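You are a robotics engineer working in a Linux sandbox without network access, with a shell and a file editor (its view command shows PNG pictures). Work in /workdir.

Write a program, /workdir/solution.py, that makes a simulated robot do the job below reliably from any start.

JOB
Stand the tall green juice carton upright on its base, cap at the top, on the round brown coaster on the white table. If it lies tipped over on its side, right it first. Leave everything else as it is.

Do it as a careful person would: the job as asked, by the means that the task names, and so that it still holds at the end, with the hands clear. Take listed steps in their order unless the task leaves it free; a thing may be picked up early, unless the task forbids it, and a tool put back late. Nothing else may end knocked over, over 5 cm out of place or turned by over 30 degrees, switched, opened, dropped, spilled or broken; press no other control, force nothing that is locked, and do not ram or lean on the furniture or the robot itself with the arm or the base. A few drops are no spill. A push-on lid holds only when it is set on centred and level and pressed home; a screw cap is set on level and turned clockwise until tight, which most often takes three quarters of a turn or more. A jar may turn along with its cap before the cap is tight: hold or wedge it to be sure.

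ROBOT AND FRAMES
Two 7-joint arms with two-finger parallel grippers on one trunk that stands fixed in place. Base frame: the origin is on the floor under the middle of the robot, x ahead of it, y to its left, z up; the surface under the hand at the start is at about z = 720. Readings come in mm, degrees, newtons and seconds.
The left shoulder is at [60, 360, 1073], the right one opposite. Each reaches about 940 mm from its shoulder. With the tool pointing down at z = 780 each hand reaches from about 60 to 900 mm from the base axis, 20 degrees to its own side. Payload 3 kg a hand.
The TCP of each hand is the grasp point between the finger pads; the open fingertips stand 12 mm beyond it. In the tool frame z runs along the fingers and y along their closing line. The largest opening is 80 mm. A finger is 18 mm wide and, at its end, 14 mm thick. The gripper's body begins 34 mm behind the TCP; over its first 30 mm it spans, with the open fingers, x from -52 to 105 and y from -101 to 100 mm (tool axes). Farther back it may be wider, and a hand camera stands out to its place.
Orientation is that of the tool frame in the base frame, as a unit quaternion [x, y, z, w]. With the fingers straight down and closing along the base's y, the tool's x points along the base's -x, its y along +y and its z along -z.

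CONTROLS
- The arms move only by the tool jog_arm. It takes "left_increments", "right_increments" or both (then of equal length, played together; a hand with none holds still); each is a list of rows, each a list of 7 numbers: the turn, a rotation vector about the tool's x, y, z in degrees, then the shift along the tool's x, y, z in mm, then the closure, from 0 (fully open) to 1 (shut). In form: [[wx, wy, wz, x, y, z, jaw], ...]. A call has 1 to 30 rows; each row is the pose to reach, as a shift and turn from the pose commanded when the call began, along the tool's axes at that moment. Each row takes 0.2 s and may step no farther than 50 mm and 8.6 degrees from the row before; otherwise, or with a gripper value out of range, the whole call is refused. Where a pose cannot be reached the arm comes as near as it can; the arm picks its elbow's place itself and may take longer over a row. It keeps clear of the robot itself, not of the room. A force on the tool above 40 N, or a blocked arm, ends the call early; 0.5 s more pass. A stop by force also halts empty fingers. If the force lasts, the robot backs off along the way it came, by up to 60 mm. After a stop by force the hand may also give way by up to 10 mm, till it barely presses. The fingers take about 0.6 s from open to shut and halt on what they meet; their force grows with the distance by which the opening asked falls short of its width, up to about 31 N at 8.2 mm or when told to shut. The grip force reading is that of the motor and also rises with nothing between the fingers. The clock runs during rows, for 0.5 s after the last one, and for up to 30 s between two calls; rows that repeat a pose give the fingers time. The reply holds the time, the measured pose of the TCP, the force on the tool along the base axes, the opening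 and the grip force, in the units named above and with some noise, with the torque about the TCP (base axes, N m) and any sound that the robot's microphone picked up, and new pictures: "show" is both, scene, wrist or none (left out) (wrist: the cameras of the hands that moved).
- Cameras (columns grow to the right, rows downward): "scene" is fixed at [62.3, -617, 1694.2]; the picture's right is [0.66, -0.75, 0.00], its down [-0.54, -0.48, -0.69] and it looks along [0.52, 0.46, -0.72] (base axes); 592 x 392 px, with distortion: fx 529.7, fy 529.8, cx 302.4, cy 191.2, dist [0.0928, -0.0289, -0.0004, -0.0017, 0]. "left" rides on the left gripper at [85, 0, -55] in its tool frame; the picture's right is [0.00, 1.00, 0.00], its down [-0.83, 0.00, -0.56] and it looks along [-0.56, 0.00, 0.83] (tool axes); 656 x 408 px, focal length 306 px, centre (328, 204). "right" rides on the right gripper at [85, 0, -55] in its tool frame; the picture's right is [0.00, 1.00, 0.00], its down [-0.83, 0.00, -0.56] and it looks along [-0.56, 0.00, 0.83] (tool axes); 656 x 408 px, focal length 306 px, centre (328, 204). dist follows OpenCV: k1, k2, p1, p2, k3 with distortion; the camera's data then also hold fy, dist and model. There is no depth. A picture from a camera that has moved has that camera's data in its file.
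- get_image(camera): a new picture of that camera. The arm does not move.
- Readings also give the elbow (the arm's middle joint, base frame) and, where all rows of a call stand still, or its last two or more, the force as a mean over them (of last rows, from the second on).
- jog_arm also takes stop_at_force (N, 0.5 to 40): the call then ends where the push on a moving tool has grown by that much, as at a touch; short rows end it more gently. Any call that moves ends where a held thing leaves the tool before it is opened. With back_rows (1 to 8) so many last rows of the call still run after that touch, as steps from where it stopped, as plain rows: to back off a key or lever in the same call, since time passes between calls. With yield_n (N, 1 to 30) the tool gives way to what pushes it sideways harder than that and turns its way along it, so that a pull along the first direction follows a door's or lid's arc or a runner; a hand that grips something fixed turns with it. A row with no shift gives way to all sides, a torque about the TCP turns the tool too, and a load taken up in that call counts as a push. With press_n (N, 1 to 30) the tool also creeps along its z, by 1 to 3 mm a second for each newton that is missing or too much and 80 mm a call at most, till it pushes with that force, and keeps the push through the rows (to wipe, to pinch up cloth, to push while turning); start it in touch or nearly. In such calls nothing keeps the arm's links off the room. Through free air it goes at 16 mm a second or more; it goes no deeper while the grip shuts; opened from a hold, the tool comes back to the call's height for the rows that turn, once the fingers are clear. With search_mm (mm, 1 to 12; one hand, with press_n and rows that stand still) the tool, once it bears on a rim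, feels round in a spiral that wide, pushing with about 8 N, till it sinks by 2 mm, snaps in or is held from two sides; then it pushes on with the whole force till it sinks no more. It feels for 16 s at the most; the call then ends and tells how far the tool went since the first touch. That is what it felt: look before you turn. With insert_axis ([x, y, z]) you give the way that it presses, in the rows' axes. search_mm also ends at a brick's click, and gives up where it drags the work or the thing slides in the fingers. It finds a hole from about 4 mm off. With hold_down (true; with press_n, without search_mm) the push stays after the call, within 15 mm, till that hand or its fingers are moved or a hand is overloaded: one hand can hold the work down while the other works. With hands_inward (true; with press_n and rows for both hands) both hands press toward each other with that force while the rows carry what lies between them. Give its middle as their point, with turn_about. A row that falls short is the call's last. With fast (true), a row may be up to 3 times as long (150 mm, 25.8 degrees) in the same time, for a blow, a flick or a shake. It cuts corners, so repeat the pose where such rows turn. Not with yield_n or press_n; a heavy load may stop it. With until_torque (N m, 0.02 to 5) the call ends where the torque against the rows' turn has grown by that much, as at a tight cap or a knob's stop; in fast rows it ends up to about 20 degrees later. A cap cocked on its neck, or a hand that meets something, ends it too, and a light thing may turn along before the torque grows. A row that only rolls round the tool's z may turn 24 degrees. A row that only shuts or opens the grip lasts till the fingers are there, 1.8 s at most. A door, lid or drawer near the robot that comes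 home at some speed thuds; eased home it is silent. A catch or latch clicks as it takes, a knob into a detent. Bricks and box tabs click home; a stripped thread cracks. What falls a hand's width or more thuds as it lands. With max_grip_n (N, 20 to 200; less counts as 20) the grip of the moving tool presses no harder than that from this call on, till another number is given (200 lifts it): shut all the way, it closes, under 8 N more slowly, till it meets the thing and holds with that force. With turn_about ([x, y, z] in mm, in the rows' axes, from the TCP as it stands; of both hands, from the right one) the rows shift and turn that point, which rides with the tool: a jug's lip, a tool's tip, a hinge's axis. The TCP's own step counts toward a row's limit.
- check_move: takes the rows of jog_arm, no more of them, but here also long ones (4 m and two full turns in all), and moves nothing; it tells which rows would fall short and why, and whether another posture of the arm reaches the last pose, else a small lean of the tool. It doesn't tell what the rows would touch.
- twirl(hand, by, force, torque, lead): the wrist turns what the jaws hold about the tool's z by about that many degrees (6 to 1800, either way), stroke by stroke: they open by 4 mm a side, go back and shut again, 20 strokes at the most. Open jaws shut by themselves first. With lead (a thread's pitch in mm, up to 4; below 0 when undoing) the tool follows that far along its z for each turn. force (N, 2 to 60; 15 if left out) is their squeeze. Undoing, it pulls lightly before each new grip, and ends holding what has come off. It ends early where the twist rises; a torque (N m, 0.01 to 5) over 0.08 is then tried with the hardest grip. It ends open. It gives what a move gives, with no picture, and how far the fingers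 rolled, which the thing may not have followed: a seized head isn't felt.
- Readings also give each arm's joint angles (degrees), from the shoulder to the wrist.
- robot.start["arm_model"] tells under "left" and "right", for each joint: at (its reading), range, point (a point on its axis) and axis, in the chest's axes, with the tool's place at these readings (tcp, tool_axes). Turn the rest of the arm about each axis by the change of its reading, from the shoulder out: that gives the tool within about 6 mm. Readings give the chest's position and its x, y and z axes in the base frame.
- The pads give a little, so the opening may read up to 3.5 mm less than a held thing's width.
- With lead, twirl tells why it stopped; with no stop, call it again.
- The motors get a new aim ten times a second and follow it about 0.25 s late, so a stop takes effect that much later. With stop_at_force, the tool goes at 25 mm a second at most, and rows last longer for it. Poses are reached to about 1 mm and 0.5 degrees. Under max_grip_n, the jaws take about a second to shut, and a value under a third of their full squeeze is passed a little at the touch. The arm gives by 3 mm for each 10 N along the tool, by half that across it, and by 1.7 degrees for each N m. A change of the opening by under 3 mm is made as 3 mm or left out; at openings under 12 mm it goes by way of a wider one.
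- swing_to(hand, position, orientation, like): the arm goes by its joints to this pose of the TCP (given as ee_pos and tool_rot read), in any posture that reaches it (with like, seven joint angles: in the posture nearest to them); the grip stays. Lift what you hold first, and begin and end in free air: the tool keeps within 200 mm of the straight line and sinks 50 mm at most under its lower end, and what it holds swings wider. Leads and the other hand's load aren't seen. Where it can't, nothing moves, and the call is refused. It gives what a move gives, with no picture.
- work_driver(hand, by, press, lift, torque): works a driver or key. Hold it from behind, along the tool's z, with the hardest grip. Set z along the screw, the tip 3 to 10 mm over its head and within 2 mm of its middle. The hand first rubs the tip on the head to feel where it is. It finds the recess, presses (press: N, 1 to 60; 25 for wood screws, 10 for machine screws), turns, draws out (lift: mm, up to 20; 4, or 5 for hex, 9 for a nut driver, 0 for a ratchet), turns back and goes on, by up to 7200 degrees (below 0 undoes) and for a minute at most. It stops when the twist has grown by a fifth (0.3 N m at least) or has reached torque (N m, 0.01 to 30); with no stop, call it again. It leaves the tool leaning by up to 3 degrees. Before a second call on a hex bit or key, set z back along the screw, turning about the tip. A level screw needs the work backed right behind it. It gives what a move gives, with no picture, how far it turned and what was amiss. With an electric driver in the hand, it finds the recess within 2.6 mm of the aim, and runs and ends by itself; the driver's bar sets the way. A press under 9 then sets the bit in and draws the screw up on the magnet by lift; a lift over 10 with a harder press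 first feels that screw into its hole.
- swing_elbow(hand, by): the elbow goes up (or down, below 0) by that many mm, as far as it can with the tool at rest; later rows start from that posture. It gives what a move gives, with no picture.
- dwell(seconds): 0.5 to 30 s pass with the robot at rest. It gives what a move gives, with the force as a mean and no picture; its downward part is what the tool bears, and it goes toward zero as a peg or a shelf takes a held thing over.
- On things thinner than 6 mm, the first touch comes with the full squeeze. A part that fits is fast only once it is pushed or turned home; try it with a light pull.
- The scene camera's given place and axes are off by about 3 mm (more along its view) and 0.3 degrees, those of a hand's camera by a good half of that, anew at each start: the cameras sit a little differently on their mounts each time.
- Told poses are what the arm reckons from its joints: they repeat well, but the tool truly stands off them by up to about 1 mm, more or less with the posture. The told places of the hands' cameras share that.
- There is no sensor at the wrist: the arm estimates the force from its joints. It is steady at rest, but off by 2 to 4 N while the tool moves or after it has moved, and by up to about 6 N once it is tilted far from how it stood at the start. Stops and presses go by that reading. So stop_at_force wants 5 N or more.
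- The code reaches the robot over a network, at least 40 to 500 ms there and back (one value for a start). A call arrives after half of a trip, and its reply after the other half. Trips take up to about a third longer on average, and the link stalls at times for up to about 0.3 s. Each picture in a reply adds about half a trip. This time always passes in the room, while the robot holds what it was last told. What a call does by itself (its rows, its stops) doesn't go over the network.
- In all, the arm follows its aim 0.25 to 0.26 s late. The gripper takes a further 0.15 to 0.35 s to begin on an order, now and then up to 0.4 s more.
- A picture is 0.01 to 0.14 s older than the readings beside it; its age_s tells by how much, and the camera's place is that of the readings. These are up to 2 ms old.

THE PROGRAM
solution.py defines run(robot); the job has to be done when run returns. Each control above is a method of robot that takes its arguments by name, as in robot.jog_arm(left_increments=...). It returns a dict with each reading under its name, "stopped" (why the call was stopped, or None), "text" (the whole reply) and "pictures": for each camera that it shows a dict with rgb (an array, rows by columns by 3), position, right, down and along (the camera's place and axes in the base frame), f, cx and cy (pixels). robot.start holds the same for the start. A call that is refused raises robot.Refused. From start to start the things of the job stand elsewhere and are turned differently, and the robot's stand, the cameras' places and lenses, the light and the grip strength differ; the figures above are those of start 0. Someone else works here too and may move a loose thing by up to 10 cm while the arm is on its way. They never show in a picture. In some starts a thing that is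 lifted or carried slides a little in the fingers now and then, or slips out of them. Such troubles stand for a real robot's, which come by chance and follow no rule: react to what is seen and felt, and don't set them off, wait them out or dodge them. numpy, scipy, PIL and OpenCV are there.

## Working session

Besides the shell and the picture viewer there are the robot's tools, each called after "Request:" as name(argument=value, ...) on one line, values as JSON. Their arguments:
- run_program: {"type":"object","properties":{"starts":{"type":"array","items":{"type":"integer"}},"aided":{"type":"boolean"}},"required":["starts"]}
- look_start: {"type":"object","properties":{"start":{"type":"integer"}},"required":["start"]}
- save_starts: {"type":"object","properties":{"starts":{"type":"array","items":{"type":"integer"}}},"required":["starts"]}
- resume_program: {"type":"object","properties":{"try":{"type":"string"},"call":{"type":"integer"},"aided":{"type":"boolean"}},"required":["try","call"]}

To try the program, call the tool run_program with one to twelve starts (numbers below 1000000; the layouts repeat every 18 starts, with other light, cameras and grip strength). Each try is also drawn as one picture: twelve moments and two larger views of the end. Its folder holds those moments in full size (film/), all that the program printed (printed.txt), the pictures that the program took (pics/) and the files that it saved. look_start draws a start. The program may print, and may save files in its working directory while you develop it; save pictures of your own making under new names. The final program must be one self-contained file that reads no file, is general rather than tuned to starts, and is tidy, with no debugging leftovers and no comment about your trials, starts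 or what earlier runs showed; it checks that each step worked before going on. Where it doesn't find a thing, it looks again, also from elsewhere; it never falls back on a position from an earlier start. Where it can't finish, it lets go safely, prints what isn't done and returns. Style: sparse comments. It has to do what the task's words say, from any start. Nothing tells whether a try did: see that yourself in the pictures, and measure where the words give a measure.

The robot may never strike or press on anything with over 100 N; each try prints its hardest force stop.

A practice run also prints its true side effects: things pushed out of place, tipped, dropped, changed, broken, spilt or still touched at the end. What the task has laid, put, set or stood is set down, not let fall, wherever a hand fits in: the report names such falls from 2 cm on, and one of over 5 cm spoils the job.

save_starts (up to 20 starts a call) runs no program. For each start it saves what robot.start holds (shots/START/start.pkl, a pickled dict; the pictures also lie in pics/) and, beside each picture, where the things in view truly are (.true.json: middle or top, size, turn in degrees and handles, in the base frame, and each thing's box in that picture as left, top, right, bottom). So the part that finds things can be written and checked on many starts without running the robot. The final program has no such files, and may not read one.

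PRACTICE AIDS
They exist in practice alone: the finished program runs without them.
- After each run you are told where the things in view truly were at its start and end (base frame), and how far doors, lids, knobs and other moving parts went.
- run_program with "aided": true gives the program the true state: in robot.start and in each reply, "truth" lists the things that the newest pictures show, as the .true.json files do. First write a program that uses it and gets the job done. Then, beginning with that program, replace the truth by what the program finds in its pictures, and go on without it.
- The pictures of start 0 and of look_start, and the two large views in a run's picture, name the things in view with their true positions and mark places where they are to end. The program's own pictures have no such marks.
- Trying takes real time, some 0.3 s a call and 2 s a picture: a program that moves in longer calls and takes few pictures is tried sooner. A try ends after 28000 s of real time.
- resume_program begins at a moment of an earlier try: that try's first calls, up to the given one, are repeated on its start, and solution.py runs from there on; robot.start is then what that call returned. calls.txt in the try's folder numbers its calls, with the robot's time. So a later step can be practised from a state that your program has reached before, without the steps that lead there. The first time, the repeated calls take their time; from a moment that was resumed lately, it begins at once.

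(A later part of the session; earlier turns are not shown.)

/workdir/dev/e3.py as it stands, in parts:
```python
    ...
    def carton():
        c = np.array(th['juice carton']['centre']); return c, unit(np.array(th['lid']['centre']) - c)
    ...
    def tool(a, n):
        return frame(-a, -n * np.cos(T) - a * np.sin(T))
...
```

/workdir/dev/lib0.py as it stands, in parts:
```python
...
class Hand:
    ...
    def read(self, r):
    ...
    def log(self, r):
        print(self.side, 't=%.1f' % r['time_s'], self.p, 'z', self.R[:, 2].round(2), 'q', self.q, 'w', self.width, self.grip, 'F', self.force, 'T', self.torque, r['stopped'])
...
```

Request:
run_program(starts=[3,5,6], aided=true)

```text
start 3: the program ran to its end; ended at 51 s after 26 calls; force stops 0; side effects: none; picture: runs/006_start3/film.png
truly, at the start (base frame, mm): juice carton middle [760.0, -125.0, 754.0], turned 98.0 degrees; coaster middle [641.0, -192.0, 723.0], turned 79.0 degrees; lid middle [760.0, -240.0, 754.0], turned 98.0 degrees; short bendy straw middle [770.0, -334.0, 723.0], turned 6.0 degrees; short bendy straw middle [770.0, -312.0, 723.0], turned 3.0 degrees; short bendy straw middle [770.0, -290.0, 723.0], turned 0.0 degrees
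truly, at the end (base frame, mm): juice carton middle [760.0, -125.0, 754.0], turned 104.0 degrees; coaster middle [641.0, -192.0, 723.0], turned 79.0 degrees; lid middle [760.0, -240.0, 754.0], turned 102.0 degrees; short bendy straw middle [770.0, -290.0, 723.0], turned 0.0 degrees; short bendy straw middle [770.0, -312.0, 723.0], turned 3.0 degrees; tumbler middle [760.0, 65.0, 766.0], turned -90.0 degrees; short bendy straw middle [770.0, -334.0, 723.0], turned 6.0 degrees; green straw cup middle [934.0, 99.0, 772.0], turned -90.0 degrees; near loop of the green cup middle [892.0, 131.0, 793.0], turned to 0.0 degrees (shut 0.0, open 160.0); tumbler middle [1030.0, -384.0, 766.0], turned -90.0 degrees; teaspoon middle [900.0, -514.0, 727.0], turned -10.0 degrees
truly, parts that move: near loop of the green cup turns from 0 (shut) to 160 (open) degrees: 0 at the start, 0 to 0 on the way, 0 at the end; far loop of the green cup turns from 0 (shut) to 160 (open) degrees: 0 at the start, 0 to 0 on the way, 0 at the end
[(20, 66.1, 17.5, 66.1, 17.0), (22, 65.9, 18.0, 65.9, 18.2), (24, 65.5, 23.6, 65.5, 22.8), (24, 65.7, 21.1, 65.7, 21.3), (26, 65.5, 23.6, 65.5, 23.9), (28, 62.3, 27.7, 62.3, 28.0), (30, 61.4, 30.1, 61.4, 29.5)]

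start 5: the program ran to its end; ended at 53 s after 26 calls; force stops 0; side effects: none; picture: runs/006_start5/film.png
truly, at the start (base frame, mm): juice carton middle [760.0, -75.0, 754.0], turned 98.0 degrees; coaster middle [639.0, -4.0, 723.0], turned -5.0 degrees; lid middle [760.0, -190.0, 754.0], turned 98.0 degrees; short bendy straw middle [770.0, -284.0, 723.0], turned 6.0 degrees; short bendy straw middle [770.0, -262.0, 723.0], turned 3.0 degrees; short bendy straw middle [770.0, -240.0, 723.0], turned 0.0 degrees; tumbler middle [760.0, 115.0, 766.0], turned -90.0 degrees; near loop of the green cup middle [892.0, 181.0, 793.0], turned to 0.0 degrees (shut 0.0, open 160.0); straw bag middle [904.0, 332.0, 731.0]; green straw cup middle [934.0, 149.0, 772.0], turned -90.0 degrees
truly, at the end (base frame, mm): juice carton middle [760.0, -75.0, 754.0], turned 76.0 degrees; coaster middle [639.0, -4.0, 723.0], turned -5.0 degrees; short bendy straw middle [770.0, -240.0, 723.0], turned 0.0 degrees; short bendy straw middle [770.0, -262.0, 723.0], turned 3.0 degrees; tumbler middle [760.0, 115.0, 766.0], turned -90.0 degrees; short bendy straw middle [770.0, -284.0, 723.0], turned 6.0 degrees; green straw cup middle [934.0, 149.0, 772.0], turned -90.0 degrees; near loop of the green cup middle [892.0, 181.0, 793.0], turned to 0.0 degrees (shut 0.0, open 160.0); tumbler middle [1030.0, -365.0, 766.0], turned -90.0 degrees
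truly, parts that move: near loop of the green cup turns from 0 (shut) to 160 (open) degrees: 0 at the start, 0 to 0 on the way, 0 at the end
[(20, 66.2, 18.6, 66.2, 18.5), (22, 66.1, 22.0, 66.1, 22.5), (24, 66.1, 22.5, 66.1, 22.1), (24, 66.1, 22.0, 66.1, 21.9), (26, 66.1, 21.7, 66.1, 21.9), (28, 65.9, 22.6, 65.9, 22.8), (30, 65.7, 25.5, 65.7, 26.3)]

start 6: the program ran to its end; ended at 46 s after 26 calls; force stops 0; side effects: none; picture: runs/006_start6/film.png
truly, at the start (base frame, mm): juice carton middle [760.0, -75.0, 754.0], turned 98.0 degrees; coaster middle [522.0, -102.0, 723.0], turned -102.0 degrees; tumbler middle [760.0, 115.0, 766.0], turned -90.0 degrees; near loop of the green cup middle [892.0, 181.0, 793.0], turned to 0.0 degrees (shut 0.0, open 160.0); lid middle [760.0, -189.0, 754.0], turned 98.0 degrees; short bendy straw middle [770.0, -284.0, 723.0], turned 6.0 degrees; short bendy straw middle [770.0, -262.0, 723.0], turned 3.0 degrees; short bendy straw middle [770.0, -240.0, 723.0], turned 0.0 degrees; green straw cup middle [934.0, 149.0, 772.0], turned -90.0 degrees; far loop of the green cup middle [960.0, 115.0, 793.0], turned to 0.0 degrees (shut 0.0, open 160.0); teaspoon middle [796.0, -420.0, 727.0], turned -10.0 degrees; straw bag middle [904.0, 332.0, 731.0]
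truly, at the end (base frame, mm): juice carton middle [760.0, -75.0, 754.0], turned 76.0 degrees; coaster middle [522.0, -102.0, 723.0], turned -102.0 degrees; short bendy straw middle [770.0, -240.0, 723.0], turned 0.0 degrees; short bendy straw middle [770.0, -262.0, 723.0], turned 3.0 degrees; tumbler middle [760.0, 115.0, 766.0], turned -90.0 degrees; short bendy straw middle [770.0, -284.0, 723.0], turned 6.0 degrees; tumbler middle [926.0, -290.0, 766.0], turned -90.0 degrees; far loop of the green cup middle [960.0, 115.0, 793.0], turned to 0.0 degrees (shut 0.0, open 160.0); green straw cup middle [934.0, 149.0, 772.0], turned -90.0 degrees; near loop of the green cup middle [892.0, 181.0, 793.0], turned to 0.0 degrees (shut 0.0, open 160.0); tumbler middle [931.0, -390.0, 766.0], turned -90.0 degrees
truly, parts that move: near loop of the green cup turns from 0 (shut) to 160 (open) degrees: 0 at the start, 0 to 0 on the way, 0 at the end; far loop of the green cup turns from 0 (shut) to 160 (open) degrees: 0 at the start, 0 to 0 on the way, 0 at the end
[(20, 66.3, 16.6, 66.3, 16.7), (22, 65.9, 20.4, 65.9, 20.0), (24, 65.9, 21.0, 65.9, 20.5), (24, 65.9, 20.5, 65.9, 20.3), (26, 65.5, 24.7, 65.5, 24.3), (28, 65.5, 24.1, 65.5, 24.8), (30, 65.5, 26.6, 65.5, 25.8)]
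```

```bash
cd /workdir/runs; for s in 1 7; do grep '^right' 004_start$s/txt.txt | sed -e "s/z \[[^]]*\] //; s/ w .*//" | sed -n '5,16p'; echo; done; python3 - <<'EOF'
import pickle
for tag,r in pickle.load(open('/workdir/runs/004_start7/log.pkl','rb')):
    if tag in('lifted','hover','down','end'): print(tag,r['right_wrist_force'],r.get('right_mean force'),r['right_elbow'])
print([k for k in r])
EOF
```

```text
right t=16.2 [ 810.3 -122.   794.5] q [13.2 63.6  1.7 61.1 22.7 52.4 90.6]
right t=21.9 [ 620.1 -120.7  796. ] q [ 14.1  34.3   7.7 116.2  32.9  26.6  81. ]
right t=30.2 [ 619.9 -120.6  795.1] q [-13.   49.4  45.6 104.9 -64.3  61.9 -37.2]
right t=34.1 [ 622.  -127.8  862. ] q [-44.4  60.6  67.2 112.2 -40.9  47.5 -68.2]
right t=38.0 [ 624.2 -129.9  863. ] q [-54.9  88.4  73.1 106.1 -16.1  53.6 -96.7]
right t=41.3 [ 723.4 -208.6  858.3] q [ -43.3   84.3   67.    76.4   -3.5   72.4 -106.3]
right t=43.0 [ 724.7 -208.8  848.6] q [ -42.4   85.    66.4   74.9   -3.8   73.  -107. ]
right t=45.8 [ 724.7 -209.3  841.9] q [ -42.2   85.6   66.1   74.3   -3.8   73.1 -107.4]
right t=46.9 [ 724.8 -209.2  842. ] q [ -42.2   85.6   66.1   74.3   -3.8   73.1 -107.4]
right t=49.4 [ 724.8 -209.2  842. ] q [ -42.1   85.6   66.    74.2   -3.8   73.1 -107.4]
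right t=51.7 [ 744.7 -271.8  865.6] q [ -41.9   85.1   65.9   64.1   -3.1   83.3 -107.9]
right t=54.2 [ 761.5 -324.8  976.5] q [ -41.5   78.9   68.6   54.2    0.3   95.1 -102.8]

right t=18.8 [ 710.1 -122.   794.8] q [10.2 45.5  8.4 95.9 23.5 35.8 87. ]
right t=24.7 [ 579.6 -119.9  795.7] q [  8.6  30.9  14.9 124.5  32.6  21.3  80.9]
right t=32.6 [ 579.7 -120.4  794.9] q [  5.9  35.3  23.2 115.1 -48.4  46.7 -43.9]
right t=37.0 [ 582.4 -127.3  863. ] q [-35.4  38.4  54.6 123.3  -9.2  34.6 -87.7]
right t=41.3 [ 583.6 -131.3  863.5] q [ -54.3   71.6   66.1  116.1    5.9   47.7 -111.2]
right t=44.7 [ 489.4 -130.8  858.1] q [ -63.9   69.2   67.5  134.8    5.8   38.7 -114.2]
right t=46.8 [ 489.3 -130.   848.9] q [ -63.3   69.9   66.5  134.7    5.5   37.6 -114.7]
right t=50.3 [ 489.8 -130.1  839.2] q [ -62.5   70.5   65.3  134.     5.    37.4 -115.1]
right t=51.6 [ 489.9 -130.1  839.3] q [ -62.5   70.5   65.3  134.     5.    37.4 -115.1]
right t=54.7 [ 489.9 -130.1  839.3] q [ -62.5   70.5   65.3  134.     5.    37.4 -115.1]
right t=56.9 [ 509.1 -192.6  863.3] q [ -69.7   67.3   67.2  131.5    4.5   47.4 -114.9]
right t=59.8 [ 526.6 -246.9  974. ] q [ -81.1   60.8   79.7  129.5    8.1   60.5 -108.6]

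lifted [1.8, -1.8, -9.8] [1.77, -1.83, -9.82] [336.1, -298.2, 1236.0]
hover [2.7, -0.6, -9.5] [2.65, -0.59, -9.53] [264.0, -602.1, 1156.0]
down [0.9, -1.2, -9.5] [0.85, -1.26, -9.42] [268.9, -599.9, 1146.0]
end [1.8, -0.4, -0.8] [1.77, -0.46, -0.78] [185.0, -627.1, 1213.8]
['stopped', 'text', 'time_s', 'left_ee_pos', 'left_tool_rot', 'left_wrist_force', 'left_mean force', 'left_torque', 'left_gripper_width', 'left_grasp_force', 'left_joint angles', 'left_elbow', 'right_ee_pos', 'right_tool_rot', 'right_wrist_force', 'right_mean force', 'right_torque', 'right_gripper_width', 'right_grasp_force', 'right_joint angles', 'right_elbow', "left joints allow a turn about the tool's z of", "right joints allow a turn about the tool's z of", 'chest position', 'chest axes', 'truth', 'pictures']
```

View /workdir/runs/004_start7/film.png

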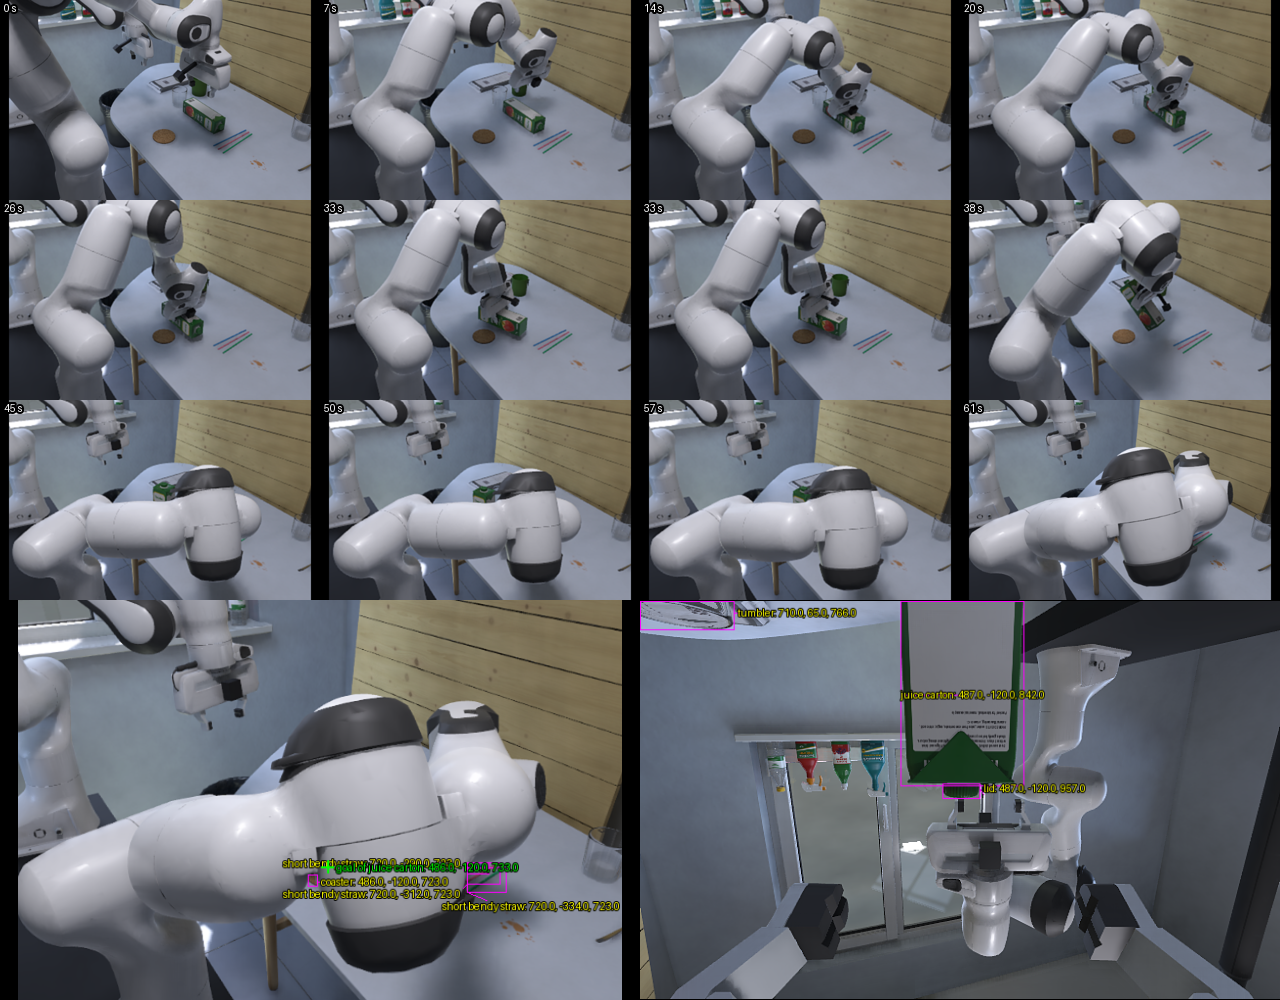

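```bash
cd /workdir/dev && cat > p1_geometry.py <<'EOF'
"""Stand the green juice carton upright on the round brown coaster.

One hand takes the carton across its middle, swings it upright and sets it down, while the
other hand's camera watches. Lengths are in mm and angles in degrees, in the base frame.
"""
from collections import namedtuple
from itertools import product

import cv2
import numpy as np
from scipy.spatial.transform import Rotation

TABLE = 720.0
UP = np.array([0.0, 0.0, 1.0])
WORK_AREA = np.array([[250.0, -650.0], [1100.0, 550.0]])

# The carton's frame lies in the middle of its body, with z toward the cap. Its sides bulge.
HALF_LENGTH, HALF_EDGE, HALF_WIDTH, CAP_HEIGHT = 109.0, 32.3, 34.5, 19.0
COASTER_RADIUS, COASTER_HEIGHT = 50.0, 6.0


# ---------------------------------------------------------------- geometry

class Pose(namedtuple("Pose", "p R")):
    def __matmul__(self, other):
        return Pose(self.p + self.R @ other.p, self.R @ other.R)

    def inverse(self):
        return Pose(-self.R.T @ self.p, self.R.T)

    def place(self, points):
        return points @ self.R.T + self.p

    def shifted(self, by):
        return Pose(self.p + by, self.R)

    def gap(self, other):
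        angle = np.linalg.norm(rotation_vector(self.R.T @ other.R))
        return np.linalg.norm(other.p - self.p), angle


def unit(v):
    return v / np.linalg.norm(v, axis=-1, keepdims=True)


def rotation(vector):
    return Rotation.from_rotvec(vector, degrees=True).as_matrix()


def rotation_vector(R):
    return Rotation.from_matrix(R).as_rotvec(degrees=True)


def frame(x, z):
    z = unit(z)
    x = unit(x - (x @ z) * z)
    return np.column_stack([x, np.cross(z, x), z])


def bearing(angle):
    return np.array([np.cos(np.radians(angle)), np.sin(np.radians(angle)), 0.0])


def wrap(angle):
    return (angle + 180.0) % 360.0 - 180.0


def between(start, end, steps):
    turn = rotation_vector(start.R.T @ end.R)
    shares = np.arange(1, steps + 1) / steps
    return [Pose(start.p + t * (end.p - start.p), start.R @ R)
            for t, R in zip(shares, rotation(np.outer(shares, turn)))]


def ramp(value, low, high):
    return np.clip((value - low) / (high - low), 0.0, 1.0)


def hand_spheres(width):
    """Spheres (x, y, z, radius) round fingers, palm, camera and wrist, in the tool frame."""
    fingers = [(0, side * (width / 2 + out), z, radius) for side in (-1, 1)
               for out, z, radius in ((7, 3, 13), (11, -9, 13), (15, -21, 14), (17, -33, 15))]
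    palm = [(0, y, -66, 30) for y in range(-78, 79, 26)]
    rest = [(85, 0, -55, 22), (50, 0, -80, 16), (-58, 0, -125, 34)]
    wrist = [(0, 0, z, 50) for z in (-125, -170, -210, -250)]
    return np.array(fingers + palm + rest + wrist, float)


class Kinematics:
    """An arm's model, worked for many postures at once."""

    def __init__(self, start, side):
        model = start["arm_model"][side]
        origin, chest = np.array(start["chest position"]), np.array(start["chest axes"])
        self.home = np.array(model["at"], float)
        self.low, self.high = np.array(model["range"], float).T
        self.points = np.array(model["point"]) @ chest + origin
        self.axes = unit(np.array(model["axis"]) @ chest)
        tool_axes = np.array(model["tool_axes"]) @ chest
        self.tool = Pose(np.array(model["tcp"]) @ chest + origin, frame(tool_axes[0], tool_axes[2]))

    def forward(self, q):
        R, t = np.tile(np.eye(3), (len(q), 1, 1)), np.zeros((len(q), 3))
        points, axes = [], []
        for point, axis, angle in zip(self.points, self.axes, np.radians(q - self.home).T):
            points.append(R @ point + t)
            axes.append(R @ axis)
            K = np.cross(np.eye(3), axis)
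            R = R @ (np.eye(3) + np.sin(angle)[:, None, None] * K + (1 - np.cos(angle))[:, None, None] * (K @ K))
            t = points[-1] - R @ point
        return R @ self.tool.p + t, R @ self.tool.R, np.stack(points, 1), np.stack(axes, 1)

    def inverse(self, q, poses, rounds):
        """The least joint motion from q to the poses, and by how much each is missed."""
        goal_p, goal_R = map(np.array, zip(*poses))
        for done in range(rounds + 1):
            p, R, points, axes = self.forward(q)
            turn = Rotation.from_matrix(goal_R @ R.transpose(0, 2, 1)).as_rotvec()
            error = np.hstack([goal_p - p, 200 * turn])
            if done == rounds:
                return q, np.linalg.norm(error, axis=1)
            J = np.concatenate([np.cross(axes, p[:, None] - points), 200 * axes], axis=2)
            step = J @ np.linalg.solve(J.transpose(0, 2, 1) @ J + 150 * np.eye(6), error[..., None])
            step = np.degrees(step[..., 0])
            step /= np.maximum(1, np.abs(step).max(axis=1, keepdims=True) / 20)
            q = np.clip(q + step, self.low + 2, self.high - 2)

    def spheres(self, q, width=80.0):
        p, R, points, axes = self.forward(q)
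        hand = hand_spheres(width)
        shoulder, elbow, wrist = points[:, 1], points[:, 3], points[:, 5]
        links = [shoulder + t * (elbow - shoulder) for t in (0.3, 0.65)]
        links += [elbow + t * (wrist - elbow) for t in (0, 0.25, 0.5, 0.75)]
        links += [wrist + out * axes[:, 5] for out in (-70, 0, 70)]
        centres = np.concatenate([hand[:, :3] @ R.transpose(0, 2, 1) + p[:, None], np.stack(links, 1)], axis=1)
        radii = np.r_[hand[:, 3], 80, 80, 115, 85, 85, 85, 58, 60, 58]
        return np.concatenate([centres, np.broadcast_to(radii[:, None], (len(q), len(radii), 1))], axis=2)

    def strain(self, q):
        """Grows near joint limits, a stretched elbow and a straight wrist, where the arm may flip."""
        margin = np.minimum(q - self.low, self.high - q)
        return (ramp(margin, 14, 2) ** 2).sum(-1) + ramp(q[..., 3], 50, 25) ** 2 + 2 * ramp(q[..., 5], 25, -5) ** 2

EOF
cat > p2_vision.py <<'EOF'

# ---------------------------------------------------------------- pictures

BALL = unit(np.array([d for d in product((-1.0, 0.0, 1.0), repeat=3) if any(d)]))
CORNERS = np.array(list(product((-1, 1), repeat=3))) * [HALF_WIDTH, HALF_WIDTH, HALF_LENGTH]
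SIDES = np.array([[1.0, 0, 0], [0, 1, 0], [-1, 0, 0], [0, -1, 0]])


def white_of(rgb):
    """The colour of the white table, which fills most of a picture."""
    pixels = rgb.reshape(-1, 3)[::7].astype(float) + 1
    level = pixels.mean(1)
    pale = (level >= np.median(level)) & (np.ptp(pixels, axis=1) < 0.35 * level)
    return np.median(pixels[pale] if pale.any() else pixels, axis=0)


class View:
    """A picture as a pinhole camera sees it, with colour maps and the depth of what blocks it."""

    def __init__(self, picture, white, spheres, slack):
        self.origin = np.array(picture["position"], float)
        self.axes = np.array([picture["right"], picture["down"], picture["along"]], float)
        self.f, self.slack = picture["f"], slack
        self.centre = np.array([picture["cx"], picture["cy"]], float)
        rgb = np.ascontiguousarray(picture["rgb"])
        if picture.get("dist") is not None:
            lens, pinhole = (np.array([[self.f, 0, self.centre[0]], [0, fy, self.centre[1]], [0, 0, 1]])
                             for fy in (picture.get("fy", self.f), self.f))
            rgb = cv2.undistort(rgb, lens, np.array(picture["dist"], float), None, pinhole)
        self.size = np.array(rgb.shape[1::-1])
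        self.colour = np.log(cv2.GaussianBlur(rgb / white * white.mean(), (0, 0), 0.8) + 6).astype(np.float32)
        r, g, b = self.colour.transpose(2, 0, 1)
        self.green = ramp(np.minimum(g - r, g - b + 0.02), 0.05, 0.2) * ramp(b - r, -0.22, -0.1)
        self.red = ramp(r - g, 0.3, 0.5) * ramp(g - b, 0.25, 0.12)
        r, g, b = cv2.GaussianBlur(self.colour, (0, 0), 1.2).transpose(2, 0, 1)
        self.brown = ramp(r - g, 0.08, 0.15) * ramp(r - g, 0.55, 0.42) * ramp(g - b, 0.12, 0.22)
        self.blocked = np.full(rgb.shape[:2], 1e4, np.float32)
        for x, y, z, radius in spheres:
            self.block(BALL * radius * 1.05 + [x, y, z])

    def project(self, points):
        local = (points - self.origin) @ self.axes.T
        depth = local[..., 2]
        return self.centre + self.f * local[..., :2] / np.maximum(depth, 1.0)[..., None], depth

    def outline(self, points):
        pixels, depth = self.project(points)
        mask = np.zeros(self.blocked.shape, np.uint8)
        if (depth > 10).sum() > 2:
            cv2.fillConvexPoly(mask, cv2.convexHull(pixels[depth > 10].round().astype(np.int32)), 1)
        return mask > 0

    def block(self, points):
        mask = self.outline(points)
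        self.blocked[mask] = np.minimum(self.blocked[mask], self.project(points.mean(0))[1])

    def at(self, image, pixels):
        column, row = np.moveaxis(np.clip(pixels.round(), 0, self.size - 1).astype(int), -1, 0)
        return image[row, column]

    def shows(self, pixels, depth):
        inside = ((pixels >= 2) & (pixels < self.size - 3)).all(-1)
        return inside & (depth > 15) & (self.at(self.blocked, pixels) > depth + 10)

    def sample(self, image, points):
        pixels, depth = self.project(points)
        return self.at(image, pixels), self.shows(pixels, depth)


def smooth_at(image, pixels):
    return cv2.remap(image, pixels.astype(np.float32), None, cv2.INTER_LINEAR, borderMode=cv2.BORDER_REPLICATE)


# ---------------------------------------------------------------- the carton

def carton_edges():
    """Points along the carton's edges and bulges: place, direction and both faces' normals."""
    rows = []
    for side in SIDES:
        across = np.cross(UP, side)
        lean = (HALF_WIDTH - HALF_EDGE) / HALF_EDGE
        for z in np.linspace(-0.92, 0.92, 17) * HALF_LENGTH:
            rows.append((HALF_EDGE * (side + across) + z * UP, UP, side + lean * across, across + lean * side))
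            if abs(z) < 0.75 * HALF_LENGTH:
                rows.append((HALF_WIDTH * side + z * UP, UP, side + lean * across, side - lean * across))
        for end, t in product((-UP, UP), np.linspace(-0.8, 0.8, 8)):
            rows.append((HALF_EDGE * (side + t * across) + HALF_LENGTH * end, across, side, end))
    return np.array(rows).transpose(1, 0, 2)


def carton_margins():
    """Points on the margins of the four sides, which are green all round, and their normals."""
    rows = []
    for side in SIDES:
        across, face = np.cross(UP, side) * (HALF_EDGE - 2), side * HALF_EDGE
        rows += [(face + t * across + z * UP, side) for t, z in product((-1, 1), np.linspace(-105, 105, 8))]
        rows += [(face + t * across + z * UP, side) for t, z in product((-0.4, 0.4), (-106, 106))]
    return np.array(rows).transpose(1, 0, 2)


EDGES, MARGINS = carton_edges(), carton_margins()
RESTING = np.array([30, 2.5, 30, 1.5, 20, 5.0])
STANDING = np.array([30, 30, 3.5, 1.5, 1.5, 25.0])
HELD = np.array([1.0, 12, 25, 12, 1.0, 1.0])


def is_upright(carton):
    return abs(carton.R[2, 2]) > 0.7


def lowest(carton):
    return carton.place(CORNERS)[:, 2].min()


def match_outline(view, carton, reach):
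    """Where the green ends, within reach of each visible point of the carton's outline."""
    points = carton.place(EDGES[0])
    tangent, first, second = EDGES[1:] @ carton.R.T
    sight = view.origin - points
    pixels, depth = view.project(points)
    keep = ((first * sight).sum(1) * (second * sight).sum(1) < 0) & view.shows(pixels, depth)
    if not keep.any():
        return np.zeros((0, 3)), np.zeros((0, 3)), np.zeros(0)
    points, pixels, depth = points[keep], pixels[keep], depth[keep]
    outward = unit(np.cross(tangent[keep], sight[keep]))
    outward *= np.sign((outward * (first + second)[keep]).sum(1))[:, None]
    across = unit((outward @ view.axes.T)[:, :2])
    per_mm = ((view.project(points + 0.1 * outward)[0] - pixels) * across).sum(1) / 0.1
    offsets = np.linspace(-reach, reach, 61)
    line = pixels[:, None] + (per_mm[:, None] * offsets)[..., None] * across[:, None]
    span = (np.maximum(1.5, 0.5 * per_mm)[:, None] * across)[:, None]
    inner, outer = smooth_at(view.green, line - span), smooth_at(view.green, line + span)
    light = np.exp(view.colour.mean(2))
    behind, before = smooth_at(light, line - span / 2), smooth_at(light, line + span / 2)
    contrast = np.abs(before - behind) / light.mean()
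    score = (inner - outer) * (0.1 + contrast) * (1 - 0.4 * (offsets / reach) ** 2)
    score *= view.shows(line + span, depth[:, None])
    best, rows = score.argmax(1), np.arange(len(points))
    found = (score[rows, best] > 0.02) & ((inner - outer)[rows, best] > 0.2) & (best > 0) & (best < len(offsets) - 1)
    return points, outward, np.where(found, offsets[best], np.nan)


Fit = namedtuple("Fit", "pose hits misses")


def fit_carton(views, guess, spread):
    """Fits the outline in all views. spread: how far the guess may be off along and about its axes."""
    sigma = np.r_[spread, np.repeat([view.slack for view in views], 3)]
    state = np.zeros(len(sigma))

    def posed(view=None):
        shift = 0 if view is None else state[6 + 3 * view:9 + 3 * view]
        return (guess @ Pose(state[:3], rotation(state[3:6]))).shifted(shift)

    for reach in (18, 14, 10, 7, 5, 4, 4):
        rows, misfits, noise = [np.zeros((0, len(state)))], [], []
        for i, view in enumerate(views):
            points, outward, offset = match_outline(view, posed(i), reach)
            J = np.zeros((len(points), len(state)))
            J[:, :3] = outward @ guess.R
            J[:, 3:6] = np.radians(np.cross(points - posed(i).p, outward) @ guess.R)
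            J[:, 6 + 3 * i:9 + 3 * i] = outward
            rows.append(J)
            misfits.append(offset)
            noise.append(0.5 + np.linalg.norm(points - view.origin, axis=1) / view.f)
        J, misfit, noise = np.vstack(rows), np.concatenate(misfits), np.concatenate(noise)
        found = np.isfinite(misfit)
        J, misfit, noise = J[found], misfit[found], noise[found]
        step = np.zeros(len(state))
        for tolerance in (reach / 2, reach / 3, reach / 5, reach / 5):
            weight = 1 / (1 + ((misfit - J @ step) / tolerance) ** 2) ** 2 / noise ** 2
            step = np.linalg.solve((J.T * weight) @ J + np.diag(sigma ** -2.0), (J.T * weight) @ misfit - state / sigma ** 2)
        state += step
    hits = int((np.abs(misfit - J @ step) < 1.0 + noise).sum())
    return Fit(posed(), hits, len(found) - hits)


def best_fit(views, guesses):
    fits = [fit_carton(views, guess, spread) for guess, spread in guesses]
    fit = max(fits, key=lambda f: f.hits - f.misses, default=None)
    return fit if fit and fit.hits >= 25 and fit.hits > 1.5 * fit.misses else None


def cap_evidence(views, carton):
    """Positive if the cap is at +z: the apple is printed near the base, cap and folded ears lie opposite."""
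    def contrast(view, image, patch):
        (one, seen), (other, seen_too) = (view.sample(image, carton.place(patch * [1, 1, end])) for end in (1, -1))
        return ((one - other) * (seen & seen_too)).mean()

    total = 0.0
    cap = np.array(list(product((-9, 0, 9), (-9, 0, 9), (HALF_LENGTH + 11, HALF_LENGTH + 16))))
    for view in views:
        for side in SIDES:
            if unit(view.origin - carton.place(side * HALF_WIDTH)) @ carton.R @ side > 0.15:
                face, across = side * HALF_WIDTH, np.cross(UP, side)
                apple = np.array([face + t * across + z * UP for t, z in product((-12, 0, 12), (-70, -55, -40))])
                ear = np.array([face + t * across + z * UP for t, z in product((-5, 0, 5), (92, 97))])
                total += 2 * contrast(view, view.red, apple) + 0.7 * contrast(view, view.green, ear)
        if abs(unit(view.origin - carton.p) @ carton.R[:, 2]) < 0.45:
            total += 0.7 * contrast(view, view.green, cap)
    return total


def likely_poses(views, count=8):
    """Lying and standing poses whose margins fall on green."""
    grid = np.array(list(product(*(np.arange(low, high, 12.0) for low, high in WORK_AREA.T))))
    distances = [cv2.distanceTransform((view.green < 0.5).astype(np.uint8), cv2.DIST_L2, 3) for view in views]

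    def nearness(points, normals, scale):
        total = 0.0
        for view, distance in zip(views, distances):
            pixels, depth = view.project(points)
            seen = view.shows(pixels, depth) & (((view.origin - points) * normals).sum(-1) >= 0)
            total = total + seen * (2 * np.exp(-(view.at(distance, pixels) * depth / view.f / scale) ** 2) - 1)
        return total

    lying = [frame(bearing(yaw - 90), bearing(yaw)) for yaw in range(0, 180, 9)]
    standing = [frame(bearing(yaw), UP) for yaw in range(0, 90, 18)]
    scored = []
    for turns, height, spread in ((lying, HALF_WIDTH, RESTING), (standing, HALF_LENGTH + 3, STANDING)):
        centres = np.c_[grid, np.full(len(grid), TABLE + height)]
        centres = centres[nearness(centres, 0, 45) > 0]
        for R in turns if len(centres) else ():
            points, normals = MARGINS @ R.T
            score = nearness(centres[:, None] + points, normals, 8).sum(1)
            scored += [(score[i], Pose(centres[i], R), spread) for i in np.argsort(-score)[:12]]
    chosen = []
    for _, pose, spread in sorted(scored, key=lambda entry: -entry[0]):
        if len(chosen) < count and all(max(np.divide(pose.gap(other), (20, 12))) > 1 for other, _ in chosen):
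            chosen.append((pose, spread))
    return chosen


def find_carton(views):
    fit = best_fit(views, likely_poses(views))
    if fit is None:
        return None
    evidence = cap_evidence(views, fit.pose)
    if abs(evidence) < 0.4:
        return None
    return fit.pose if evidence > 0 else Pose(fit.pose.p, fit.pose.R * [-1, 1, -1])


# ---------------------------------------------------------------- the coaster and the rest of the table

def table_grid(step, height):
    x, y = np.meshgrid(*(np.arange(low, high, step) for low, high in WORK_AREA.T), indexing="ij")
    return np.stack([x, y, np.full(x.shape, TABLE + height)], axis=-1)


def find_coaster(views, carton):
    """The middle of a brown disc of the coaster's size, which may be partly hidden."""
    grid = table_grid(2.0, COASTER_HEIGHT / 2)
    radius = np.hypot(*np.mgrid[-33:34, -33:34]) * 2.0 - COASTER_RADIUS
    inside, around = (ring / ring.sum() for ring in ((radius < -1) & (radius > -14), (radius > 1) & (radius < 14)))
    total = np.zeros(grid.shape[:2])
    for view in views:
        brown, seen = view.sample(view.brown, grid)
        if carton is not None:
            seen &= ~view.sample(view.outline(carton.place(CORNERS)), grid)[0]
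        score = cv2.filter2D((2.0 * brown - 1) * seen, -1, inside) - 2 * cv2.filter2D(1.0 * brown * seen, -1, around)
        total += np.maximum(score, -0.1) / max(view.slack, 2.0) * 2.0
    peak = np.unravel_index(total.argmax(), total.shape)
    return grid[peak] * [1, 1, 0] + UP * (TABLE + COASTER_HEIGHT) if total[peak] > 0.2 else None

EOF
cat > tv.py <<'EOF'
import pickle,glob,json,sys,time
src=open('p1_geometry.py').read()+open('p2_vision.py').read()
exec(src)
np.set_printoptions(suppress=True,precision=1,linewidth=200)
def mkviews(start,r,worker=None):
    sp={s:Kinematics(start,s).spheres(np.array([r[s+'_joint angles']]),r[s+'_gripper_width'])[0] for s in('left','right')}
    V={}
    for n,p in r['pictures'].items():
        S=np.vstack([sp[s][:8] if s==n else sp[s] for s in sp])
        V[n]=View(p,white_of(start['pictures'][n]['rgb']),S,4. if n=='scene' else 1.5)
    return V
def draw(v,pose,k=None):
    im=np.clip((np.exp(v.colour)-6)*1.3,0,255).astype(np.uint8)
    im[v.blocked<1e4]//=2
    if pose is not None:
        P,o,off=match_outline(v,pose,4)
        for u,f in zip(v.project(P)[0],off): cv2.circle(im,tuple(int(x) for x in u.round()),1,(0,255,255) if abs(f)<2.5 else (255,0,0),-1)
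        u=v.project(pose.place(np.array([0,0,125.])))[0]; cv2.circle(im,tuple(int(x) for x in u.round()),4,(255,255,0),1)
    if k is not None:
        for u in v.project(k+np.array([bearing(a)*50 for a in range(0,360,15)]))[0]: cv2.circle(im,tuple(int(x) for x in u.round()),1,(255,0,255),-1)
    return cv2.resize(im,(656,408))
def maps(v): return cv2.resize((np.dstack([np.maximum(v.red,v.brown*.6),np.maximum(v.green,v.brown*.4),v.blocked<1e4])*[255,255,90]).astype(np.uint8),(656,408))
def save(rows,f='/tmp/a.png'): cv2.imwrite(f,np.vstack([np.hstack(r) for r in rows])[...,::-1])
def err(pose,c,lid):
    if pose is None: return 'NONE'
    a=unit(np.array(lid)-c); e=pose.place(np.array([0,0,7.5]))-c
    n=max([s*pose.R[:,i] for i in(0,1) for s in(1,-1)],key=lambda v:v[2])
    return f'{e} ang {np.degrees(np.arccos(np.clip(a@pose.R[:,2],-1,1))):.1f} roll {np.degrees(np.arctan2(np.cross(n,a)[2],n[2])) if abs(a[2])<.5 else 0:.1f}'
if __name__=='__main__':
    rows=[]
    for s in sorted(int(x.split('/')[-1]) for x in glob.glob('../shots/*')):
        d=pickle.load(open(f'../shots/{s}/start.pkl','rb'))
        th={t['name']:t for cam in ('scene','left','right') for t in json.load(open(f'../shots/{s}/pics/000_{cam}.true.json'))['things']}
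        t=time.time(); V=mkviews(d,d); vs=list(V.values())
        pose=find_carton(vs); k=find_coaster(vs,pose); t=time.time()-t
        f=best_fit(vs,likely_poses(vs))
        c=np.array(th['juice carton']['centre'])
        print(s,err(pose,c,th['lid']['centre'] if 'lid' in th else c+[0,-115,0]),f and f[1:],f and round(cap_evidence(vs,f.pose),1),'coaster',None if k is None else (k-th['coaster']['centre'])[:2],'%.1fs'%t)
        if str(s) in sys.argv[1:]: rows+=[[draw(v,pose,k) for v in vs],[maps(v) for v in vs]]
    if rows: save(rows)
EOF
python3 tv.py 4 9
```

```text
0 [-2.2 -1.5  1.3] ang 1.3 roll 0.1 (99, 49) -4.8 coaster [ 0. -1.] 2.0s
1 [-1.  -2.7  1.4] ang 0.8 roll 0.8 (114, 71) -4.3 coaster [ 1. -2.] 2.2s
2 [-0.2 -0.8  0.9] ang 0.6 roll 0.5 (119, 79) -5.2 coaster [1. 0.] 2.2s
3 [-3.1 -1.3 -0.6] ang 1.2 roll -0.4 (108, 64) -4.0 coaster [-3.  2.] 2.6s
4 [-1.5 -2.7  0.5] ang 0.8 roll -0.2 (118, 66) -5.5 coaster [ 0. -2.] 2.1s
5 [-3.4 -0.6  2. ] ang 1.1 roll 0.8 (103, 67) -5.2 coaster [-1.  0.] 2.5s
6 [-1.8 -2.3  0.8] ang 1.0 roll -0.0 (126, 64) -6.5 coaster [ 0. -2.] 2.0s
7 [-2.7 -0.5  1.3] ang 0.8 roll 0.2 (134, 58) -6.3 coaster [-2.  0.] 2.0s
8 [-1.9 -0.7  1.5] ang 1.3 roll 0.5 (123, 63) -5.4 coaster [0. 1.] 1.9s
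9 NONE None None coaster [-1. -1.] 1.9s
10 [-1.8 -3.   0.4] ang 1.2 roll -0.9 (130, 52) -3.9 coaster [-3. -1.] 2.2s
11 [-3.1  0.   2.2] ang 0.0 roll 0.6 (101, 32) -4.2 coaster [0. 1.] 1.8s
12 [ 1.3 -2.2 -0.1] ang 0.6 roll 0.2 (104, 63) -4.8 coaster [ 2. -2.] 1.9s
13 NONE None None coaster [-2.  1.] 1.8s
14 NONE None None coaster [1. 0.] 1.9s
15 NONE None None coaster [ 0. -2.] 1.8s
16 [-4.  -6.5  2.8] ang 1.0 roll -0.3 (129, 66) -5.1 coaster [-1. -1.] 2.1s
17 [ 0.4 -2.8 -0. ] ang 0.5 roll -2.8 (102, 52) -3.0 coaster [ 1. -2.] 1.9s
```

```bash
cd /workdir; ls; ls dev runs; cat dev/p1_geometry.py
```

```text
dev
pics
runs
shots
solution.py
start0
dev:
c1.py
e1.py
e2.py
e3.py
e4.py
e5.py
k1.py
k2.py
lib0.py
mont.py
p1_geometry.py
p2_vision.py
tv.py

runs:
002_start0
003_start0
003_start7
003_start9
004_start1
004_start2
004_start3
004_start4
004_start5
004_start6
004_start7
004_start8
005_start4
005_start6
006_start3
006_start5
006_start6
"""Stand the green juice carton upright on the round brown coaster.

One hand takes the carton across its middle, swings it upright and sets it down, while the
other hand's camera watches. Lengths are in mm and angles in degrees, in the base frame.
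"""
from collections import namedtuple
from itertools import product

import cv2
import numpy as np
from scipy.spatial.transform import Rotation

TABLE = 720.0
UP = np.array([0.0, 0.0, 1.0])
WORK_AREA = np.array([[250.0, -650.0], [1100.0, 550.0]])

# The carton's frame lies in the middle of its body, with z toward the cap. Its sides bulge.
HALF_LENGTH, HALF_EDGE, HALF_WIDTH, CAP_HEIGHT = 109.0, 32.3, 34.5, 19.0
COASTER_RADIUS, COASTER_HEIGHT = 50.0, 6.0


# ---------------------------------------------------------------- geometry

class Pose(namedtuple("Pose", "p R")):
    def __matmul__(self, other):
        return Pose(self.p + self.R @ other.p, self.R @ other.R)

    def inverse(self):
        return Pose(-self.R.T @ self.p, self.R.T)

    def place(self, points):
        return points @ self.R.T + self.p

    def shifted(self, by):
        return Pose(self.p + by, self.R)

    def gap(self, other):
        angle = np.linalg.norm(rotation_vector(self.R.T @ other.R))
        return np.linalg.norm(other.p - self.p), angle


def unit(v):
    return v / np.linalg.norm(v, axis=-1, keepdims=True)


def rotation(vector):
    return Rotation.from_rotvec(vector, degrees=True).as_matrix()


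def rotation_vector(R):
    return Rotation.from_matrix(R).as_rotvec(degrees=True)


def frame(x, z):
    z = unit(z)
    x = unit(x - (x @ z) * z)
    return np.column_stack([x, np.cross(z, x), z])


def bearing(angle):
    return np.array([np.cos(np.radians(angle)), np.sin(np.radians(angle)), 0.0])


def wrap(angle):
    return (angle + 180.0) % 360.0 - 180.0


def between(start, end, steps):
    turn = rotation_vector(start.R.T @ end.R)
    shares = np.arange(1, steps + 1) / steps
    return [Pose(start.p + t * (end.p - start.p), start.R @ R)
            for t, R in zip(shares, rotation(np.outer(shares, turn)))]


def ramp(value, low, high):
    return np.clip((value - low) / (high - low), 0.0, 1.0)


def hand_spheres(width):
    """Spheres (x, y, z, radius) round fingers, palm, camera and wrist, in the tool frame."""
    fingers = [(0, side * (width / 2 + out), z, radius) for side in (-1, 1)
               for out, z, radius in ((7, 3, 13), (11, -9, 13), (15, -21, 14), (17, -33, 15))]
    palm = [(0, y, -66, 30) for y in range(-78, 79, 26)]
    rest = [(85, 0, -55, 22), (50, 0, -80, 16), (-58, 0, -125, 34)]
    wrist = [(0, 0, z, 50) for z in (-125, -170, -210, -250)]
    return np.array(fingers + palm + rest + wrist, float)


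class Kinematics:
    """An arm's model, worked for many postures at once."""

    def __init__(self, start, side):
        model = start["arm_model"][side]
        origin, chest = np.array(start["chest position"]), np.array(start["chest axes"])
        self.home = np.array(model["at"], float)
        self.low, self.high = np.array(model["range"], float).T
        self.points = np.array(model["point"]) @ chest + origin
        self.axes = unit(np.array(model["axis"]) @ chest)
        tool_axes = np.array(model["tool_axes"]) @ chest
        self.tool = Pose(np.array(model["tcp"]) @ chest + origin, frame(tool_axes[0], tool_axes[2]))

    def forward(self, q):
        R, t = np.tile(np.eye(3), (len(q), 1, 1)), np.zeros((len(q), 3))
        points, axes = [], []
        for point, axis, angle in zip(self.points, self.axes, np.radians(q - self.home).T):
            points.append(R @ point + t)
            axes.append(R @ axis)
            K = np.cross(np.eye(3), axis)
            R = R @ (np.eye(3) + np.sin(angle)[:, None, None] * K + (1 - np.cos(angle))[:, None, None] * (K @ K))
            t = points[-1] - R @ point
        return R @ self.tool.p + t, R @ self.tool.R, np.stack(points, 1), np.stack(axes, 1)

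    def inverse(self, q, poses, rounds):
        """The least joint motion from q to the poses, and by how much each is missed."""
        goal_p, goal_R = map(np.array, zip(*poses))
        for done in range(rounds + 1):
            p, R, points, axes = self.forward(q)
            turn = Rotation.from_matrix(goal_R @ R.transpose(0, 2, 1)).as_rotvec()
            error = np.hstack([goal_p - p, 200 * turn])
            if done == rounds:
                return q, np.linalg.norm(error, axis=1)
            J = np.concatenate([np.cross(axes, p[:, None] - points), 200 * axes], axis=2)
            step = J @ np.linalg.solve(J.transpose(0, 2, 1) @ J + 150 * np.eye(6), error[..., None])
            step = np.degrees(step[..., 0])
            step /= np.maximum(1, np.abs(step).max(axis=1, keepdims=True) / 20)
            q = np.clip(q + step, self.low + 2, self.high - 2)

    def spheres(self, q, width=80.0):
        p, R, points, axes = self.forward(q)
        hand = hand_spheres(width)
        shoulder, elbow, wrist = points[:, 1], points[:, 3], points[:, 5]
        links = [shoulder + t * (elbow - shoulder) for t in (0.3, 0.65)]
        links += [elbow + t * (wrist - elbow) for t in (0, 0.25, 0.5, 0.75)]
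        links += [wrist + out * axes[:, 5] for out in (-70, 0, 70)]
        centres = np.concatenate([hand[:, :3] @ R.transpose(0, 2, 1) + p[:, None], np.stack(links, 1)], axis=1)
        radii = np.r_[hand[:, 3], 80, 80, 115, 85, 85, 85, 58, 60, 58]
        return np.concatenate([centres, np.broadcast_to(radii[:, None], (len(q), len(radii), 1))], axis=2)

    def strain(self, q):
        """Grows near joint limits, a stretched elbow and a straight wrist, where the arm may flip."""
        margin = np.minimum(q - self.low, self.high - q)
        return (ramp(margin, 14, 2) ** 2).sum(-1) + ramp(q[..., 3], 50, 25) ** 2 + 2 * ramp(q[..., 5], 25, -5) ** 2
```

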